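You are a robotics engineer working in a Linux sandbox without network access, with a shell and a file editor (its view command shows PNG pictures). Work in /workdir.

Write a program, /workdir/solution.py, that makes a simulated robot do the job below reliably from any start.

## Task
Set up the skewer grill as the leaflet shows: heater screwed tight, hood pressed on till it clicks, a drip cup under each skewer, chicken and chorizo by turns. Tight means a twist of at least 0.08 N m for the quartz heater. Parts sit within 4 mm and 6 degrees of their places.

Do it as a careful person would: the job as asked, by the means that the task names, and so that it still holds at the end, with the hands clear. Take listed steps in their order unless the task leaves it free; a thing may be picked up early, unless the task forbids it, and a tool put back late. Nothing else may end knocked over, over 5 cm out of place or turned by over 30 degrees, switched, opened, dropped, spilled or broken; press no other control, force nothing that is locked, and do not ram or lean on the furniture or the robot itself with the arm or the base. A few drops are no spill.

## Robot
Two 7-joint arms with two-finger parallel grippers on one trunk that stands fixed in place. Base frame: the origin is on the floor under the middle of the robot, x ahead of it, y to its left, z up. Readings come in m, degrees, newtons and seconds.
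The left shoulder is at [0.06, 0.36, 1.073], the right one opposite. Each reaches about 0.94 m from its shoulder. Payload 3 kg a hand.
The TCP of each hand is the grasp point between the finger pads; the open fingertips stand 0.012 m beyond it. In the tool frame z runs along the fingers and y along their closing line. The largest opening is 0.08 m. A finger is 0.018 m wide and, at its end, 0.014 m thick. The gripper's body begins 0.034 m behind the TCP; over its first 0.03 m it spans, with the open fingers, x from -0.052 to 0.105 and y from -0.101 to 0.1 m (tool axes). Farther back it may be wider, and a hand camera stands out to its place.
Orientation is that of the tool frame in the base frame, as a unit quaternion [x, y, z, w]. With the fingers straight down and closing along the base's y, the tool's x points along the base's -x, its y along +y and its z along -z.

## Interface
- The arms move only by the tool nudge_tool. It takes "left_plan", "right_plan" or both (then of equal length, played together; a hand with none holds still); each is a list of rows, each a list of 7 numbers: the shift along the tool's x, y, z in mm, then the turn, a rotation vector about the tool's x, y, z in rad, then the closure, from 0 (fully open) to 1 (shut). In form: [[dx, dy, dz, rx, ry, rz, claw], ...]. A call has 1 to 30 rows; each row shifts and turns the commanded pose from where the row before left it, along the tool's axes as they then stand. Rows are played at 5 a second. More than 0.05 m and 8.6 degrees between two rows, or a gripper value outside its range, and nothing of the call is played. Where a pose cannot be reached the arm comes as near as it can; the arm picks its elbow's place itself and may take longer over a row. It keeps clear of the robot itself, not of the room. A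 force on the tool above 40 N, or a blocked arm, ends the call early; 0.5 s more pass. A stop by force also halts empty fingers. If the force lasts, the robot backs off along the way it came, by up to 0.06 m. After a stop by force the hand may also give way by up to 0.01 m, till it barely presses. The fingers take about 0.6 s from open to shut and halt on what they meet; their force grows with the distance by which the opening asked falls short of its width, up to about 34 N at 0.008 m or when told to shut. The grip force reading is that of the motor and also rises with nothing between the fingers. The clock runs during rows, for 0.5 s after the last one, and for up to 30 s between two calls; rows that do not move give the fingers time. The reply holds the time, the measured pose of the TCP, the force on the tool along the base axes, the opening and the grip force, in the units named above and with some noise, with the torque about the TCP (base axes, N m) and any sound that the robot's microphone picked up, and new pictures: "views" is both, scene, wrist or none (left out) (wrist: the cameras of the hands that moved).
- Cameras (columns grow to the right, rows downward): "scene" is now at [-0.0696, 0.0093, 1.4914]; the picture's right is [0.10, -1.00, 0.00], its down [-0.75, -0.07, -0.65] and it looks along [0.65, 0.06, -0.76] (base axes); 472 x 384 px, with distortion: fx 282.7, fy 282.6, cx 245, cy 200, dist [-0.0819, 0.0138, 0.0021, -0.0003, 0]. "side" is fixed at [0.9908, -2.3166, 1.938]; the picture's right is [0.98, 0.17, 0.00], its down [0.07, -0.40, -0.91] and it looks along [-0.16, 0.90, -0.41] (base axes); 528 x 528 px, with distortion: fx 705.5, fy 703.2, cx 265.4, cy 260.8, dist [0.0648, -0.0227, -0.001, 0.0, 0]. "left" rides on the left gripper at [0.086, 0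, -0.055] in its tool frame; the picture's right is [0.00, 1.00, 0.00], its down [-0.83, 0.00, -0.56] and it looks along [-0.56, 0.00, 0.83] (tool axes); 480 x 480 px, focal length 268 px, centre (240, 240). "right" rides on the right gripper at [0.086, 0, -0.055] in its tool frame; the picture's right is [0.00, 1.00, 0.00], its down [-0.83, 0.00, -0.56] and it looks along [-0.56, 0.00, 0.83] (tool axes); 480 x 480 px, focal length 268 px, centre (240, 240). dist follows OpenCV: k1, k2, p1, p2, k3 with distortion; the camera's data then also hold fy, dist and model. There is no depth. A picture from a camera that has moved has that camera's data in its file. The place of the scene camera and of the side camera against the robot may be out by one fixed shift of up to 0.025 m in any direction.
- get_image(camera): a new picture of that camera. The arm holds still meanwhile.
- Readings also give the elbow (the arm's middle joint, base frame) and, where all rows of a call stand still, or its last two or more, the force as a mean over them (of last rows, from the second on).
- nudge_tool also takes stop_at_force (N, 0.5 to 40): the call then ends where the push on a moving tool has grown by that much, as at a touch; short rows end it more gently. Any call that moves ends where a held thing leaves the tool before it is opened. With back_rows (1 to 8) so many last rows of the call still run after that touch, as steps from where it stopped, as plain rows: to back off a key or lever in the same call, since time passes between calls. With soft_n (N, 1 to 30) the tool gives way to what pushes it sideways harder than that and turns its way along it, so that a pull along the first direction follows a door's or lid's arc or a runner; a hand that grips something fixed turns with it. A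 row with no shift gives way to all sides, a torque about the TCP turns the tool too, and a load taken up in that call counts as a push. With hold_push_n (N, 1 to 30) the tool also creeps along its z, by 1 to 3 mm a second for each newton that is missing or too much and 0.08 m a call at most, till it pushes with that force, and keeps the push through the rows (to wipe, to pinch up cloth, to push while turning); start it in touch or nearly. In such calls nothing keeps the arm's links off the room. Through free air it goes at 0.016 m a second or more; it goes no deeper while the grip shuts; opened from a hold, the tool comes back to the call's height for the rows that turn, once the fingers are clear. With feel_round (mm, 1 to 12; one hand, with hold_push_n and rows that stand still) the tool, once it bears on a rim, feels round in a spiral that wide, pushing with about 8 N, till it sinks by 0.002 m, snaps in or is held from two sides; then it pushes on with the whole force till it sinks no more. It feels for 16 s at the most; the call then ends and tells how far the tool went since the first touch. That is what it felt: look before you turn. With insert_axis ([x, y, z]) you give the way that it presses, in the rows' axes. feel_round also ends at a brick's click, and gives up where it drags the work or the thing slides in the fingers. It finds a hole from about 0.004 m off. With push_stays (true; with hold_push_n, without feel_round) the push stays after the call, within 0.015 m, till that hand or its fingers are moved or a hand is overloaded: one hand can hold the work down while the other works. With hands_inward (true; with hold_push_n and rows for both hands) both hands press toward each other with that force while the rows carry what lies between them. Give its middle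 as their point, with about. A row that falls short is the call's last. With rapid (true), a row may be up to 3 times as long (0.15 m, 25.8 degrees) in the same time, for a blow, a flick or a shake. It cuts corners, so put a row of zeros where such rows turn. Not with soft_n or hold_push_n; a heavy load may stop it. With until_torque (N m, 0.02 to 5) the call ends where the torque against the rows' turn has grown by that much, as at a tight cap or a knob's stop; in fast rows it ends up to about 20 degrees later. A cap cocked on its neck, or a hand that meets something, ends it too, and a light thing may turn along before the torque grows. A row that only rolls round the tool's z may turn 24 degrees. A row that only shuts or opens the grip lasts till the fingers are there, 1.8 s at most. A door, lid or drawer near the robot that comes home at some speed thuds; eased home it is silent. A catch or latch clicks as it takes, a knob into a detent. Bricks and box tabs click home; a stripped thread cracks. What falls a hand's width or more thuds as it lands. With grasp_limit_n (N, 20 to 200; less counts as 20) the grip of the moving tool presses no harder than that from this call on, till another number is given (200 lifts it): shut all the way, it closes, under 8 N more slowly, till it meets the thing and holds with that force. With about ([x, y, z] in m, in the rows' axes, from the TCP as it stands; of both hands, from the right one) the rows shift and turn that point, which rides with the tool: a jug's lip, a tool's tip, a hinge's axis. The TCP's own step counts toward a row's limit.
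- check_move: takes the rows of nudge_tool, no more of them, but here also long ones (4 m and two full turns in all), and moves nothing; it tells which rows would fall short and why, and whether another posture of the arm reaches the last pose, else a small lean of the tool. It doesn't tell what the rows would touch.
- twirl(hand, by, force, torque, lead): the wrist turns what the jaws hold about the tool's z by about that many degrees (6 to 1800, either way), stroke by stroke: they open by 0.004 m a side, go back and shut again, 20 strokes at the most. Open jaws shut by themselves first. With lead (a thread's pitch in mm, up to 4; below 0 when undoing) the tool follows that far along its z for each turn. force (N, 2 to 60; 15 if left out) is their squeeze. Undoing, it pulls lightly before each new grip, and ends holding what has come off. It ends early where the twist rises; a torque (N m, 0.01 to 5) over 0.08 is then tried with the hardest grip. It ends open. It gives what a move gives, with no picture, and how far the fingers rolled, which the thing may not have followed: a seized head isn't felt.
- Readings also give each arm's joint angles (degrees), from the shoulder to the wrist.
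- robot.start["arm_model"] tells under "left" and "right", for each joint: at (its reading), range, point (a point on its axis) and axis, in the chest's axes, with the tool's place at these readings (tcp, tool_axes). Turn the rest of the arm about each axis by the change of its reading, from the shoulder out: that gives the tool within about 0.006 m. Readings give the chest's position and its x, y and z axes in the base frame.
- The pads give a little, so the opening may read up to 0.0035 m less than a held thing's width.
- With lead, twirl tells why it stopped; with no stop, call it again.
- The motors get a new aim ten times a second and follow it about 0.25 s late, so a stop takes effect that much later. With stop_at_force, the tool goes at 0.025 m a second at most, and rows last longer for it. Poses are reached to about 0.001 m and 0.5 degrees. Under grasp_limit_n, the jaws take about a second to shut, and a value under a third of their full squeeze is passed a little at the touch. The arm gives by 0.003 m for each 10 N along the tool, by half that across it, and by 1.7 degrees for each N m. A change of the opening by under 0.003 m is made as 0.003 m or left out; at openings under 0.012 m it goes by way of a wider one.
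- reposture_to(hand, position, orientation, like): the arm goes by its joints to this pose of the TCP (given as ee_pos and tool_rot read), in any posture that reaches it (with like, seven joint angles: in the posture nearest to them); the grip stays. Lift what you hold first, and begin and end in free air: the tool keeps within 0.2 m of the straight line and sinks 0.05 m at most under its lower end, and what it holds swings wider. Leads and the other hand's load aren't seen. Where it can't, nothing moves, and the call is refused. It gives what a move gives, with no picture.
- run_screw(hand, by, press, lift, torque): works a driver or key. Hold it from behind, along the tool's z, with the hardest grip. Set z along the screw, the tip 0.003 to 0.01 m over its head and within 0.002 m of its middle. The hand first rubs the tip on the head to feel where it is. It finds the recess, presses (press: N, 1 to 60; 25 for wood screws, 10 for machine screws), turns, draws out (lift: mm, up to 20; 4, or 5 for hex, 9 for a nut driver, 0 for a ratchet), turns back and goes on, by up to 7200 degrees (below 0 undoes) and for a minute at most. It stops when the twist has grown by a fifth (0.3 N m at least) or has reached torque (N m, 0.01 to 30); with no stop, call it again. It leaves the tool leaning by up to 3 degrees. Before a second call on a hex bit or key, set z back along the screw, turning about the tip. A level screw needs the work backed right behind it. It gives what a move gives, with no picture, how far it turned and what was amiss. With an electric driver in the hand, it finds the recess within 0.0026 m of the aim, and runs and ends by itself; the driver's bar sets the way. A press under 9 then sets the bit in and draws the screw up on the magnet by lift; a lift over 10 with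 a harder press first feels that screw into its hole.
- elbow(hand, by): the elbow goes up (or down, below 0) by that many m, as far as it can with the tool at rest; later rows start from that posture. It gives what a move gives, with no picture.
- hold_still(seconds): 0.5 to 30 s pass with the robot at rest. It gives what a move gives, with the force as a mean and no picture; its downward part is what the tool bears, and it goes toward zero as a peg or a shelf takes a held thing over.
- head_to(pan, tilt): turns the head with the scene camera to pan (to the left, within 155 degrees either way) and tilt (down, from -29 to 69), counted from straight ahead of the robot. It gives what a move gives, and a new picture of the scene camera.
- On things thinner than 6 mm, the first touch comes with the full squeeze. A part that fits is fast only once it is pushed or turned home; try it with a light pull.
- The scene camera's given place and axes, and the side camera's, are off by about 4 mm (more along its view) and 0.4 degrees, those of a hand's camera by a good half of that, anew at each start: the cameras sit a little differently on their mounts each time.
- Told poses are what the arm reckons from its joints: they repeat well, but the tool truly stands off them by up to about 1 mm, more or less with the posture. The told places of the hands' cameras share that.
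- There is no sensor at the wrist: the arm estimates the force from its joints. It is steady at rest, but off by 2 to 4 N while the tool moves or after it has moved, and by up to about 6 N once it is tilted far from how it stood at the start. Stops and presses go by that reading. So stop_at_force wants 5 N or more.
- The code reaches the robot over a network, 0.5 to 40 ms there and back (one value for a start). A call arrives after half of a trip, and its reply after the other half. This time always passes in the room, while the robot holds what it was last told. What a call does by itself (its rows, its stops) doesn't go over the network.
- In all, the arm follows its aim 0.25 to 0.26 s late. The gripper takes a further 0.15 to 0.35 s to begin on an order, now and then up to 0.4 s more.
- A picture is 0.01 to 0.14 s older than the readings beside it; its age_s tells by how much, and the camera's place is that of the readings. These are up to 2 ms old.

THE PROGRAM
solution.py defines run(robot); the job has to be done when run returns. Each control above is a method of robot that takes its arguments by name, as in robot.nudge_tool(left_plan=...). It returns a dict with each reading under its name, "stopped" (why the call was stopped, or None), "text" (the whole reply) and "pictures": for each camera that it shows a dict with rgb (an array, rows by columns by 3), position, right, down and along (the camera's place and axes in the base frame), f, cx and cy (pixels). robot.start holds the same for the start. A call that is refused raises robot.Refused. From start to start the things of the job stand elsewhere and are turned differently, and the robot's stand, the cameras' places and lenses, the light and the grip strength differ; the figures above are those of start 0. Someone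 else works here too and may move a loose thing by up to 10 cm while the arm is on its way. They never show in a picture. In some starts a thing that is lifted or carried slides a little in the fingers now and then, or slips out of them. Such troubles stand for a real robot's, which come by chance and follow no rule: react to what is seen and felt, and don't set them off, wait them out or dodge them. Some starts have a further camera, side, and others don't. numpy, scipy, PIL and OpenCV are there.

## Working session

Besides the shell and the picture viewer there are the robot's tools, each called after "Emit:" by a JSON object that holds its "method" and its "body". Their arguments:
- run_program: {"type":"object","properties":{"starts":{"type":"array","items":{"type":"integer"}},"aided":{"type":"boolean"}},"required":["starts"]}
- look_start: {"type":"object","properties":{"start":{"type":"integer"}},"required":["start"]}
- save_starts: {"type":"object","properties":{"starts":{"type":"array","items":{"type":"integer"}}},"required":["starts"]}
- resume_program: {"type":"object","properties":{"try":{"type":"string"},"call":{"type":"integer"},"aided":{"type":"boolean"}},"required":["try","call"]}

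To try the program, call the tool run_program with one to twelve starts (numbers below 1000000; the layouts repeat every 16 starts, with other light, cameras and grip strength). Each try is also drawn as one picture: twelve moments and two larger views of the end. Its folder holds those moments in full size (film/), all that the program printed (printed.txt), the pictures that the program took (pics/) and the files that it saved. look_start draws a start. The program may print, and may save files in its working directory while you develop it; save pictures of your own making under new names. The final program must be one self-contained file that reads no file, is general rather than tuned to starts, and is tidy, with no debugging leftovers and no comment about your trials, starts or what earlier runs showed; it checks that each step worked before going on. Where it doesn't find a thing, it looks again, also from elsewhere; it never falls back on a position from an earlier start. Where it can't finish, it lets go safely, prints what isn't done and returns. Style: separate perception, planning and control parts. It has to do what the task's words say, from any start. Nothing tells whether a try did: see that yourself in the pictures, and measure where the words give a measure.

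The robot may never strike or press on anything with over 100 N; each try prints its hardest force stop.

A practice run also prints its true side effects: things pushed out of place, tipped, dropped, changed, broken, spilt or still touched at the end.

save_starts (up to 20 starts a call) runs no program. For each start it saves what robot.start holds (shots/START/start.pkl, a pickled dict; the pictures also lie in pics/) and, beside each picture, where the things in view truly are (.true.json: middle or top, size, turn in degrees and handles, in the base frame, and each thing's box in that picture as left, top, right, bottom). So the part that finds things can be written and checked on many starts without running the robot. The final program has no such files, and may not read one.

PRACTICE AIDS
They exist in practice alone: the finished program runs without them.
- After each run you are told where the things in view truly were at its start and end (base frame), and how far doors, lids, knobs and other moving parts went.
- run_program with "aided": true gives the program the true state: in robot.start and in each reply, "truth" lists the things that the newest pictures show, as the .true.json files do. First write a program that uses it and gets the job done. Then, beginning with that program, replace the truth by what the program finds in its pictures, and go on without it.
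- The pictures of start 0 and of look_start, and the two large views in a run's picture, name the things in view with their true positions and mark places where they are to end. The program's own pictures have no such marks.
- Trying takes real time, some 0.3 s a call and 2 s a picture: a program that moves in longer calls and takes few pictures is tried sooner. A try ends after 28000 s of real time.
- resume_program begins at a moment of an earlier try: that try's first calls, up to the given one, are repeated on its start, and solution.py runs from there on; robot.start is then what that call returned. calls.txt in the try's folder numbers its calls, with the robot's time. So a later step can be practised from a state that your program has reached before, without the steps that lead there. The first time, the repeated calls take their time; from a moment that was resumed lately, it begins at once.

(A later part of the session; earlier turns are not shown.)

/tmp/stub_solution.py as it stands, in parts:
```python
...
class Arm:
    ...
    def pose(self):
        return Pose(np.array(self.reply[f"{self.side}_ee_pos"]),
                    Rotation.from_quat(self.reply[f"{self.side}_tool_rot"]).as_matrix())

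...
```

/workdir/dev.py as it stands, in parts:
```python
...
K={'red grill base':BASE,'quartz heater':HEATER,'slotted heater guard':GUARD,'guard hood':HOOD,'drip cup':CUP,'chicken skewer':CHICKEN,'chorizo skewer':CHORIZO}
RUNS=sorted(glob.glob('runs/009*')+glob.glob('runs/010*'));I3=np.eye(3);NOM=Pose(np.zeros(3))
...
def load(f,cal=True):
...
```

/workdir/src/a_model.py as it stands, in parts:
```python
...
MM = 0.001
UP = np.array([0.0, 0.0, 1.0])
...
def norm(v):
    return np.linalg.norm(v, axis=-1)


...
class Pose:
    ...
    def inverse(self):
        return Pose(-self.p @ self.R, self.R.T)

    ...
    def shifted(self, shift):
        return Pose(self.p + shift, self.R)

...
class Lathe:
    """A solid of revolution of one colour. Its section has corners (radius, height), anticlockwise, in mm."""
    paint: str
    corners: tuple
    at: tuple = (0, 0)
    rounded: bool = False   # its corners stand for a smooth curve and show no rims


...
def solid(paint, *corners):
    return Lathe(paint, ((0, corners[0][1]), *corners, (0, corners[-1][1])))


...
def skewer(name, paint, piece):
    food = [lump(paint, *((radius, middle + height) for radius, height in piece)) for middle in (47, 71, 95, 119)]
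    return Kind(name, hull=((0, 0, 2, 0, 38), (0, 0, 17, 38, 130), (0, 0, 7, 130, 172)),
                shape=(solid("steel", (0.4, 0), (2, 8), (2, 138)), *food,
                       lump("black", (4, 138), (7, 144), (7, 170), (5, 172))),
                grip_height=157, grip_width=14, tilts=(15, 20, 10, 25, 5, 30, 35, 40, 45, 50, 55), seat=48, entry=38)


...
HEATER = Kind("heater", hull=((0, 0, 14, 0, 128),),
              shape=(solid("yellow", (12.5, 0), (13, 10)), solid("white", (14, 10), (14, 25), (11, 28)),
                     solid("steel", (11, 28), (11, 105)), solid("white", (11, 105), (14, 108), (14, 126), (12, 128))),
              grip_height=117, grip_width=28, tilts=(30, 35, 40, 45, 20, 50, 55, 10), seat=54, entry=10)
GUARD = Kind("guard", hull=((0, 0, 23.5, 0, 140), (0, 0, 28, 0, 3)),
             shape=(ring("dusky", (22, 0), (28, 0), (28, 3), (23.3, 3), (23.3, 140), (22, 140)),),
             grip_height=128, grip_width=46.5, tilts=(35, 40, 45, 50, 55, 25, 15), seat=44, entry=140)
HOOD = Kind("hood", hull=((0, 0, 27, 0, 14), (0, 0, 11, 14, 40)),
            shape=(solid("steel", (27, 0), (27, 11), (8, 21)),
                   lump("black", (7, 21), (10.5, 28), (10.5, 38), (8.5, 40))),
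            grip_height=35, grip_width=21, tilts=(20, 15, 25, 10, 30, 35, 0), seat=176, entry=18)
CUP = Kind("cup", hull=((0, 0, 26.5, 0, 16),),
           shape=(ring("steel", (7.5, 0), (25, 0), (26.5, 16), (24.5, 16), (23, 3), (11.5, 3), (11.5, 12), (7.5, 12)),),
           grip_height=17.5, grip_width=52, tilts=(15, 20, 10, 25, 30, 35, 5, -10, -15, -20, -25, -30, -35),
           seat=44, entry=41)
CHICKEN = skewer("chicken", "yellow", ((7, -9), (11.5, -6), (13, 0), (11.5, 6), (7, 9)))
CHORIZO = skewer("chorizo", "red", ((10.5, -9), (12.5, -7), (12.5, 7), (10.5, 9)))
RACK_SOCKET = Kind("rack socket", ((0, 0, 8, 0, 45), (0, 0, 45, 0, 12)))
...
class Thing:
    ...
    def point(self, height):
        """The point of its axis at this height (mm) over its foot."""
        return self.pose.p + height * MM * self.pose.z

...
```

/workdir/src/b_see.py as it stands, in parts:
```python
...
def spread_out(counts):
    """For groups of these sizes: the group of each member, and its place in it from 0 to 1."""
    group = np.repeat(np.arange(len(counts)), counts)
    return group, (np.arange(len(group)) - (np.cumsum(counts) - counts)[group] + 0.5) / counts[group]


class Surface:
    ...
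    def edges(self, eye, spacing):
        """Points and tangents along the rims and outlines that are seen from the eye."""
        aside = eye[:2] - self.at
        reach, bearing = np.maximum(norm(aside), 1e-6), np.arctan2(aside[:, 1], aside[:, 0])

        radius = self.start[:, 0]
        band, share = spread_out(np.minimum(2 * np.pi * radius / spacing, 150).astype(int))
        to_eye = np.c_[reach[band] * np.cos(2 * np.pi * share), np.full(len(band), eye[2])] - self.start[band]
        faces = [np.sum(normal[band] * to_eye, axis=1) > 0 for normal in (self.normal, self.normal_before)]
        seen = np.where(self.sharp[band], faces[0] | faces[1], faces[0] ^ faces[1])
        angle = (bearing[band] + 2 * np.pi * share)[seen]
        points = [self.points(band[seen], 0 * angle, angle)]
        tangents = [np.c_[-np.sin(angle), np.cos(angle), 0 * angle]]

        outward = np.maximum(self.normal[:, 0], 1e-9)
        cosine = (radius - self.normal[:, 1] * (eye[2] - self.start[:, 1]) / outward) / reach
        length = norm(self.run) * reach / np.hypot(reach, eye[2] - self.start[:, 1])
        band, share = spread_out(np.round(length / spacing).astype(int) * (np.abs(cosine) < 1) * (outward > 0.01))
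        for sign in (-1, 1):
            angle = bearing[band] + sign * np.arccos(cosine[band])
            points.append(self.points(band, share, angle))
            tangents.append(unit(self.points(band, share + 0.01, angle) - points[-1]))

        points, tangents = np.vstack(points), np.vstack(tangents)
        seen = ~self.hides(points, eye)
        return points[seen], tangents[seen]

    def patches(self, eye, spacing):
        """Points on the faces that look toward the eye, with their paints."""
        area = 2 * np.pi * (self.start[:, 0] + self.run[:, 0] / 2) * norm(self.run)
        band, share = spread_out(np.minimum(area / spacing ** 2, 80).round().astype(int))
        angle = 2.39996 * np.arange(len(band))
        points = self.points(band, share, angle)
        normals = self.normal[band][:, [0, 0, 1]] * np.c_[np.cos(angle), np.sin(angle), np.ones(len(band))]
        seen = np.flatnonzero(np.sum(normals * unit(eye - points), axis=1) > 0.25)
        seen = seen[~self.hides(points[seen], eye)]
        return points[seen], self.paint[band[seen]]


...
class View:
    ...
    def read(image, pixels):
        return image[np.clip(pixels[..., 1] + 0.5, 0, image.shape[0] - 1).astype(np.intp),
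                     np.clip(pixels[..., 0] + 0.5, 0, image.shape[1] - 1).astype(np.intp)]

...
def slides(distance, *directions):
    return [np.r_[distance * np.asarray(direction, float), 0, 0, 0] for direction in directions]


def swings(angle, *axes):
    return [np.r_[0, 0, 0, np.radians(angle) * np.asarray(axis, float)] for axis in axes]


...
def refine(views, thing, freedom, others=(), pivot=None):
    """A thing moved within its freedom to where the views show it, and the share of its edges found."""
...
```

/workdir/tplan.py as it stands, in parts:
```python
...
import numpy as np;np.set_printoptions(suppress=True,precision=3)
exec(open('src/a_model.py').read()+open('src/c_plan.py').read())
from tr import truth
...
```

View /workdir/v/a.png

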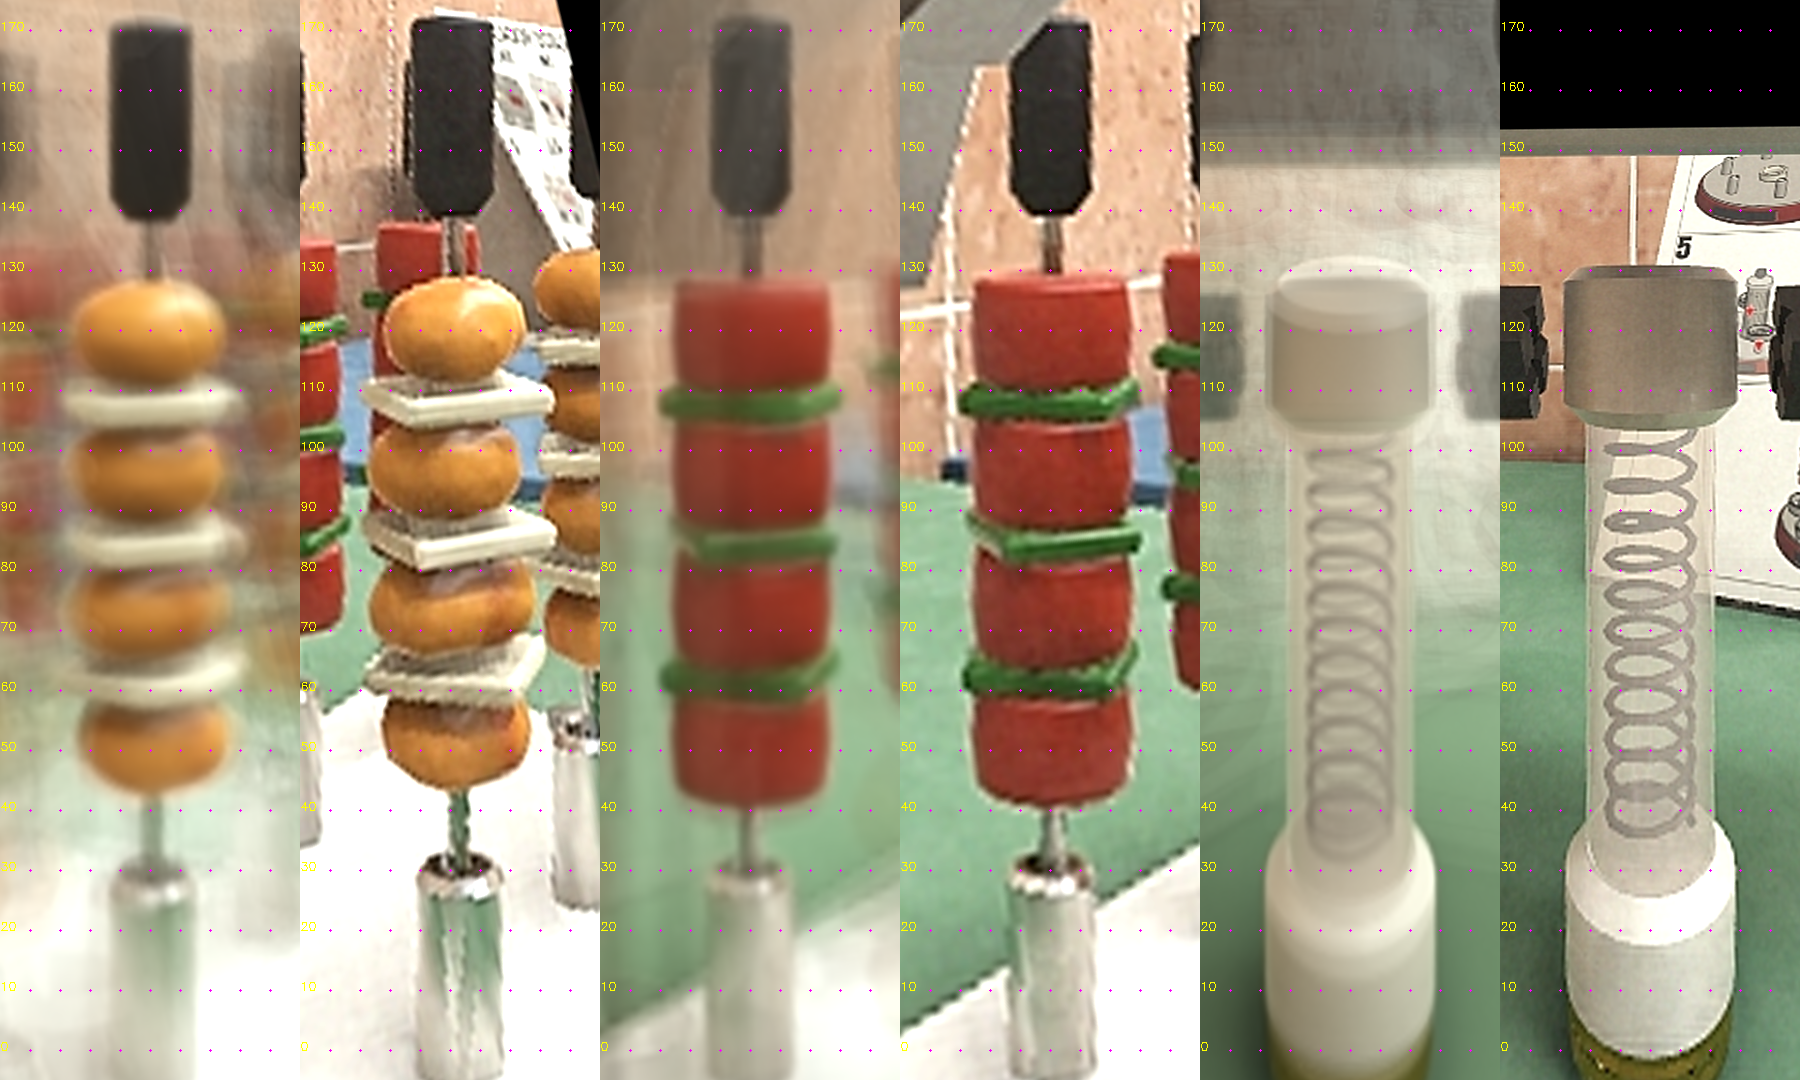

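```bash
cd /workdir && python3 - <<'E'
s=open('src/a_model.py').read()
s=s.replace('''for middle in (47, 71, 95, 119)]
''','''for middle in (50.8, 73.6, 96.4, 119.2)]
    slices = [solid("", (15, middle - 2), (15, middle + 2)) for middle in (61.8, 84.6, 107.4)]
''').replace('(0.4, 0), (2, 8), (2, 138)), *food,','(0.4, 0), (1.7, 8), (2, 138.4)), *food, *slices,').replace('(4, 138), (7, 144), (7, 170), (5, 172)','(3.6, 138.4), (6.5, 142.4), (6.7, 170.1), (5.5, 171.5)')
s=s.replace('(7, -9), (11.5, -6), (13, 0), (11.5, 6), (7, 9)','(5, -8), (10.3, -5.5), (12.7, -1.8), (12.7, 1.8), (10.3, 5.5), (5, 8)').replace('(10.5, -9), (12.5, -7), (12.5, 7), (10.5, 9)','(12, -8.6), (13.1, -4), (13.1, 5), (12.2, 8.6)')
s=s.replace('(12.5, 0), (13, 10)), solid("white", (14, 10), (14, 25), (11, 28))','(13, 0.3), (13.4, 11.4)), solid("white", (14.1, 11.4), (14.1, 29), (10.7, 32))').replace('(11, 28), (11, 105)), solid("white", (11, 105), (14, 108), (14, 126), (12, 128))','(10.6, 32), (10.6, 103.8)), solid("white", (10.7, 103.8), (14, 106.8), (14, 126), (12.2, 128))')
s=s.replace('(22, 0), (28, 0), (28, 3), (23.3, 3), (23.3, 140), (22, 140)','(21.8, 0), (28, 0), (28, 1), (23.1, 1.5), (23.1, 140), (21.8, 140)')
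s=s.replace('(27, 0), (27, 11), (8, 21)','(27, 0), (27.1, 11), (7.4, 19.8)').replace('(7, 21), (10.5, 28), (10.5, 38), (8.5, 40)','(7, 19.8), (10.6, 25.2), (10.6, 37.9), (9, 39.8)')
s=s.replace('(7.5, 0), (25, 0), (26.5, 16), (24.5, 16), (23, 3), (11.5, 3), (11.5, 12), (7.5, 12)','(9, 0), (25.2, 0), (26.5, 16), (24, 16), (23, 2.8), (12.4, 2.6), (12.6, 11), (8, 11)')
s=s.replace('''    paint: str
    corners''','''    paint: str              # none for a piece of no fixed form, which only hides what lies behind it
    corners''')
open('src/a_model.py','w').write(s)
s=open('src/b_see.py').read()
s=s.replace("150).astype(int))","150).astype(int) * (self.paint != \"\"))").replace("        band, share = spread_out(np.round(length / spacing).astype(int) * (np.abs(cosine) < 1) * (outward > 0.01))",
"        grazed = (np.abs(cosine) < 1) & (outward > 0.01) & (self.paint != \"\")\n        band, share = spread_out(np.round(length / spacing).astype(int) * grazed)").replace("80).round().astype(int))","80).round().astype(int) * (self.paint != \"\"))")
open('src/b_see.py','w').write(s)
E
for k in heater chicken chorizo; do echo $k; python3 dims.py $k 5; done
```

```text
heater
0 0.645 0.84 [ 0.74 -0.12 -0.09] [0.64 0.95 0.68]
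4 0.69 0.02 [0.31 0.   0.17] [0.6  0.92 0.69]
  yellow (0.0,0.3) (13.1,0.8)c0.75 s0.59 (14.1,11.8)c0.86 (0.0,11.4)
  white (0.0,11.4) (14.0,11.7)c0.87 s0.75 (14.2,29.3)c0.78 (10.3,32.8)c0.67 (0.0,32.0)
  steel (0.0,32.0) (10.6,33.2)c0.63 s0.62 (10.5,103.8)c0.69 (0.0,103.8)
  white (0.0,103.8) (10.4,103.7)c0.71 s0.57 (13.9,106.7)c0.67 s0.77 (14.0,125.8)c0.74 s0.54 (12.2,127.8)c0.59 (0.0,128.0)
 ring 0.0
chicken
0 0.463 0.45 [-0.21 -0.05 -0.02] [1.05 0.77 0.55]
4 0.476 0.1 [-0.23 -0.12 -0.03] [0.97 0.73 0.53]
  steel (0.0,0.0) (0.5,-0.0) s0.13 (1.5,8.0)c0.08 s0.29 (1.9,138.4) (0.0,138.4)
  yellow (0.0,42.8) (5.0,42.8) (10.3,45.3) (13.2,49.2)c0.36 (12.7,52.6) (10.3,56.3) (5.0,58.8) (0.0,58.8)
  yellow (0.0,65.6) (5.0,65.6) (10.6,67.9)c0.57 s0.43 (12.3,70.5)c0.36 s0.22 (12.5,75.4) (10.3,79.1) (5.0,81.6) (0.0,81.6)
  yellow (0.0,88.4) (5.0,88.4) (10.1,90.0)c0.41 s0.47 (13.1,95.0)c0.44 s0.45 (13.0,98.2) (10.3,101.9) (5.0,104.4) (0.0,104.4)
  yellow (0.0,111.2) (5.0,111.2) (10.6,113.8)c0.40 s0.47 (13.0,118.0)c0.51 s0.46 (13.2,121.2)c0.48 s0.46 (11.1,124.6)c0.39 (5.0,127.2) (0.0,127.2)
   (0.0,59.8) (15.0,59.8) (15.0,63.8) (0.0,63.8)
   (0.0,82.6) (15.0,82.6) (15.0,86.6) (0.0,86.6)
   (0.0,105.4) (15.0,105.4) (15.0,109.4) (0.0,109.4)
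  black (0.0,138.4) (3.4,138.7)c0.76 s0.80 (6.4,142.5)c0.71 s0.89 (6.6,170.3)c0.88 s0.82 (5.6,171.5)c0.83 (0.0,171.5)
 ring 0.0
chorizo
0 0.66 0.3 [ 0.6  -0.03  0.05] [0.61 0.57 0.44]
4 0.68 0.07 [ 0.15 -0.16  0.21] [0.66 0.5  0.51]
  steel (0.0,0.0) (0.7,-0.0)c0.15 s0.18 (1.4,8.1)c0.04 s0.29 (2.1,138.4) (0.0,138.4)
  red (0.0,42.2) (11.5,42.5)c0.68 s0.87 (12.6,46.9)c0.79 s0.65 (13.1,55.8) (12.2,59.4) (0.0,59.4)
  red (0.0,65.0) (11.7,64.8)c0.62 s0.72 (12.5,69.8)c0.82 s0.73 (13.4,78.6) (12.2,82.2) (0.0,82.2)
  red (0.0,87.8) (12.3,88.5)c0.61 s0.74 (12.8,92.6)c0.72 s0.72 (13.6,101.4) (12.2,105.0) (0.0,105.0)
  red (0.0,110.6) (12.4,111.4)c0.65 s0.82 (13.0,115.9)c0.82 s0.89 (13.1,124.5)c0.86 s0.85 (12.4,127.6)c0.86 (-0.0,127.8)
   (0.0,59.8) (15.0,59.8) (15.0,63.8) (0.0,63.8)
   (0.0,82.6) (15.0,82.6) (15.0,86.6) (0.0,86.6)
   (0.0,105.4) (15.0,105.4) (15.0,109.4) (0.0,109.4)
  black (0.0,138.4) (3.5,138.3)c0.68 s0.80 (6.5,142.2)c0.52 s0.93 (6.7,170.0)c0.84 s0.91 (5.6,171.2)c0.89 (-0.0,171.5)
 ring 0.0
```

```bash
cd /workdir && sed -i 's/(13, 0.3), (13.4, 11.4)), solid("white", (14.1, 11.4), (14.1, 29), (10.7, 32))/(13.1, 0.9), (13.6, 11.8)), solid("white", (14, 11.8), (14.1, 29.4), (10.4, 33))/; s/(10.6, 32), (10.6, 103.8)), solid("white", (10.7, 103.8)/(10.5, 33), (10.5, 103.8)), solid("white", (10.5, 103.8)/' src/a_model.py && cat > t3.py <<'E'
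from dev import *
from multiprocessing import Pool
def one(R):
    out=[];rng=np.random.default_rng(1)
    for f in sorted(glob.glob(R+'/p*_above.pkl')):
        n=int(f.split('/p')[1][:3]);name=f.split('_')[-2];H,B,A=[load(f'{R}/p{n-i:03d}*') for i in(2,1,0)]
        near=lambda v,c:min([t for t in v.T if t.kind.name==name],key=lambda t:norm(t.point(t.kind.grip_height)-c))
        t=near(B,B.tool.p);k=t.kind;oth=[o for o in H.T if norm(o.pose.p-t.pose.p)>0.005];sk=k in(CHICKEN,CHORIZO)
        fr=slides(4*MM,*I3[:2])+slides(MM,UP)+swings(2 if sk else 0.3,*I3[:2])
        h,sh=refine([H],Thing(k,t.pose.shifted(rng.normal(size=3)*[3*MM,3*MM,.5*MM])),fr,oth,t.middle)
        b,sb=refine([H,B],h,fr,oth,h.middle)
        held=Thing(k,A.tool@(B.tool.inverse()@b.pose));x,y,z=A.tool.R.T;ta=near(A,A.tool.p);oth=[o for o in A.T if o is not ta]
        a,sa=refine([A],held,slides(4*MM,np.cross(y,UP))+slides(8*MM,UP)+slides(MM,y)+swings(4,y)+swings(1,x,z),oth,A.tool.p)
        bs,ss=(refine([A],A.base,slides(3*MM,*I3[:2])+slides(MM,UP)+swings(2,UP),[o for o in oth if o is not A.base]+[a]) if A.base else (None,0))
        db=(bs.pose.p-A.base.pose.p)/MM if ss else np.zeros(3)
        out.append((name,f,np.r_[(h.middle-t.middle)/MM,sh,(b.middle-t.middle)/MM,sb,(a.middle-ta.middle)/MM-db,a.lean-ta.t['tilt'],sa,db,ss]))
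    return out
with Pool(2) as p:O=sum(p.map(one,RUNS),[])
for k in K.values():
    E=np.array([e for n,f,e in O if n==k.name])
    if len(E):print(k.name,len(E),'\n mean',E.mean(0),'\n std ',E.std(0),'\n max ',np.abs(E).max(0),'\n minsupp',E[:,[3,7,12,16]].min(0))
for n,f,e in O:
    if np.abs(e[[8,9,10,11]]).max()>2 or np.abs(e).max()>3:print(f,e)
E
python3 t3.py
```

```text
heater 15 
 mean [ 0.43  0.1  -0.23  0.66  0.52  0.12 -0.08  0.67  0.61 -0.63  0.27  0.19  0.67 -0.01  0.29 -0.31  0.67] 
 std  [0.44 0.92 0.66 0.04 0.51 0.96 0.78 0.05 0.5  0.53 0.31 0.37 0.03 0.64 1.01 0.65 0.02] 
 max  [1.43 1.76 1.88 0.74 1.64 1.77 1.8  0.76 1.52 1.57 0.97 0.68 0.72 1.39 2.34 1.95 0.7 ] 
 minsupp [0.6  0.58 0.61 0.62]
guard 14 
 mean [-0.09  0.35 -0.32  0.71 -0.36  0.39 -0.21  0.71  0.56 -0.27  1.27  0.19  0.71 -0.3   0.47 -0.32  0.43] 
 std  [0.77 0.87 0.86 0.03 0.65 0.91 0.85 0.04 0.82 0.64 3.93 0.52 0.1  0.53 1.05 0.29 0.33] 
 max  [ 1.36  1.73  2.3   0.75  1.71  2.14  2.09  0.77  2.32  1.33 15.19  1.07  0.84  1.63  2.47  0.82  0.73] 
 minsupp [0.61 0.63 0.43 0.  ]
hood 14 
 mean [-0.55  0.2   0.02  0.82 -0.45  0.22 -0.02  0.75  0.22 -0.16  0.02  0.23  0.65 -0.26  0.27 -0.05  0.67] 
 std  [0.29 0.83 0.6  0.02 0.31 0.91 0.87 0.04 0.48 0.45 0.26 0.39 0.04 0.59 0.98 0.72 0.03] 
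 max  [1.01 1.71 1.43 0.84 1.13 2.1  1.83 0.81 0.99 1.29 0.6  0.89 0.72 1.38 2.25 2.17 0.71] 
 minsupp [0.79 0.7  0.59 0.63]
cup 91 
 mean [-0.14  0.12  0.14  0.74  0.07  0.03 -0.03  0.72 -0.01 -0.22  0.15  0.15  0.69 -0.    0.23 -0.12  0.62] 
 std  [0.52 0.79 0.62 0.04 0.59 0.82 0.75 0.03 0.48 0.5  0.35 0.38 0.05 0.52 0.81 0.67 0.06] 
 max  [1.2  2.46 1.77 0.81 1.54 2.28 2.69 0.81 1.08 1.59 0.8  0.94 0.82 1.39 2.78 2.17 0.74] 
 minsupp [0.64 0.65 0.59 0.46]
chicken 45 
 mean [ 0.05 -0.09 -0.21  0.45 -0.63 -0.33  0.4   0.43  0.04 -0.34  0.55  0.58  0.41 -0.2  -0.05 -0.04  0.68] 
 std  [1.94 0.98 0.32 0.03 1.64 0.82 0.43 0.02 1.84 1.14 1.1  1.17 0.03 0.64 0.52 0.4  0.04] 
 max  [9.26 3.38 0.79 0.5  3.74 2.78 1.22 0.46 4.48 4.22 4.39 4.85 0.47 1.46 1.17 0.95 0.75] 
 minsupp [0.25 0.39 0.33 0.6 ]
chorizo 45 
 mean [ 0.7  -0.28 -0.19  0.65  0.25 -0.35  0.29  0.66  1.08  0.39  0.16  0.04  0.68 -0.24 -0.23 -0.03  0.72] 
 std  [0.78 0.49 0.27 0.03 0.62 0.52 0.39 0.02 0.59 0.69 0.4  0.37 0.03 0.71 0.7  0.34 0.05] 
 max  [2.09 1.35 0.87 0.7  1.36 1.24 1.42 0.69 2.25 2.99 0.93 0.76 0.73 1.88 2.69 0.77 0.81] 
 minsupp [0.58 0.6  0.6  0.63]
runs/009_start2/p076_chicken_above.pkl [ 2.82  0.09  0.36  0.42  3.44  0.62 -0.1   0.4   2.95  1.07  0.18  2.28  0.41  0.09  0.35 -0.31  0.61]
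runs/009_start7/p026_guard_above.pkl [-1.36  0.8  -0.25  0.61 -1.3   0.92 -0.43  0.63  2.32  0.14  1.    0.65  0.84  0.    0.    0.    0.  ]
runs/009_start7/p066_chicken_above.pkl [-1.8   0.23 -0.04  0.46 -2.9  -0.12  1.18  0.43 -3.62 -4.22  4.39  0.7   0.45 -1.23  0.9  -0.12  0.7 ]
runs/009_start7/p076_chicken_above.pkl [ 0.82  1.12  0.08  0.45 -0.    0.33  0.97  0.43  2.41  0.67 -0.63  2.91  0.34 -0.89  0.41  0.47  0.73]
runs/009_start8/p071_chicken_above.pkl [-0.06 -1.09 -0.79  0.46 -1.27 -1.4   1.    0.45  0.67 -1.03  0.3   4.85  0.33 -0.12  0.44  0.04  0.68]
runs/010_start1/p066_chicken_above.pkl [-1.66 -0.75 -0.09  0.46 -2.09 -1.18  0.17  0.45 -2.22 -3.36  2.53  0.65  0.41  0.06 -0.52 -0.39  0.7 ]
runs/010_start10/p086_chorizo_above.pkl [ 1.29  0.09 -0.23  0.65  0.61  0.19  0.39  0.66  1.01  2.99  0.34 -0.48  0.67 -0.84 -2.69 -0.19  0.64]
runs/010_start11/p076_chicken_above.pkl [ 3.05  1.35  0.64  0.44  3.2   1.66  1.06  0.41  3.47  0.62  0.77  1.74  0.4  -0.32  0.3  -0.02  0.63]
runs/010_start13/p076_chicken_above.pkl [ 3.18  0.12  0.53  0.45  3.74  0.5   0.06  0.42  0.12  0.4   0.64  0.22  0.44  1.   -0.47 -0.18  0.65]
runs/010_start14/p026_guard_above.pkl [-0.23  1.23  0.64  0.69 -0.52  1.21  0.73  0.68  0.26 -0.82 15.19 -0.39  0.43 -0.15  2.43 -0.45  0.58]
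runs/010_start14/p083_chicken_above.pkl [ 9.26  3.38  0.14  0.25  1.07  0.13  0.31  0.44  2.27 -0.95 -0.84  2.37  0.35  0.34  0.5   0.65  0.64]
runs/010_start15/p066_chicken_above.pkl [-1.35 -0.13 -0.12  0.48 -2.46 -1.4   0.74  0.42 -3.26 -2.67  3.39  0.46  0.39 -0.74 -0.2  -0.24  0.65]
runs/010_start15/p076_chicken_above.pkl [ 1.64  0.63  0.28  0.46  0.86 -0.68  0.62  0.42  3.28  0.34  0.49  1.1   0.41 -0.17 -0.4   0.28  0.64]
runs/010_start3/p070_chicken_above.pkl [-2.16 -0.33 -0.09  0.46 -3.11 -1.27  0.5   0.44  0.37  0.12 -0.54  0.95  0.45 -1.19 -0.04 -0.04  0.66]
runs/010_start3/p080_chicken_above.pkl [ 0.23  0.03 -0.32  0.43 -0.04 -0.53  0.19  0.42  1.91  1.05 -0.24  2.22  0.36 -1.35  0.12  0.08  0.72]
runs/010_start4/p072_chicken_above.pkl [-1.46 -0.41 -0.07  0.46 -0.82  0.23  0.41  0.45 -2.66 -0.79  1.35  1.69  0.36 -0.04  0.36 -0.45  0.67]
runs/010_start5/p084_chicken_above.pkl [-1.72 -0.02 -0.13  0.48 -2.95 -0.86  1.22  0.45 -2.83 -1.45  3.61  0.48  0.4  -1.43 -0.41 -0.47  0.65]
runs/010_start5/p094_chicken_above.pkl [ 0.85  0.63 -0.19  0.44  0.5  -0.27  0.53  0.42  3.05  0.98  0.53  1.35  0.43 -1.06 -0.44  0.42  0.61]
runs/010_start5/p099_chorizo_above.pkl [ 1.06  0.1  -0.68  0.65 -0.34  0.27  0.47  0.66  2.11  0.7   0.49 -0.16  0.66 -1.46 -0.28  0.38  0.65]
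runs/010_start5/p104_chorizo_above.pkl [ 1.49  0.22 -0.57  0.65  0.57 -0.22  0.14  0.62  2.25  1.81  0.75  0.28  0.7  -1.57 -1.46 -0.31  0.63]
runs/010_start6/p067_chicken_above.pkl [-2.69 -0.94  0.21  0.5  -2.73 -1.   -0.08  0.45 -4.48 -0.63  2.61  0.27  0.43  0.21 -0.82 -0.79  0.7 ]
runs/010_start6/p072_chicken_above.pkl [-1.75 -0.67 -0.34  0.47 -1.82 -0.51 -0.21  0.46 -2.05 -0.66  0.53 -0.64  0.46  0.4  -0.43 -0.83  0.72]
runs/010_start9/p076_chicken_above.pkl [ 0.47  2.34 -0.23  0.44 -0.91  2.78  0.52  0.41  3.66  1.14 -0.1   1.04  0.42 -0.3   0.18  0.23  0.61]
```

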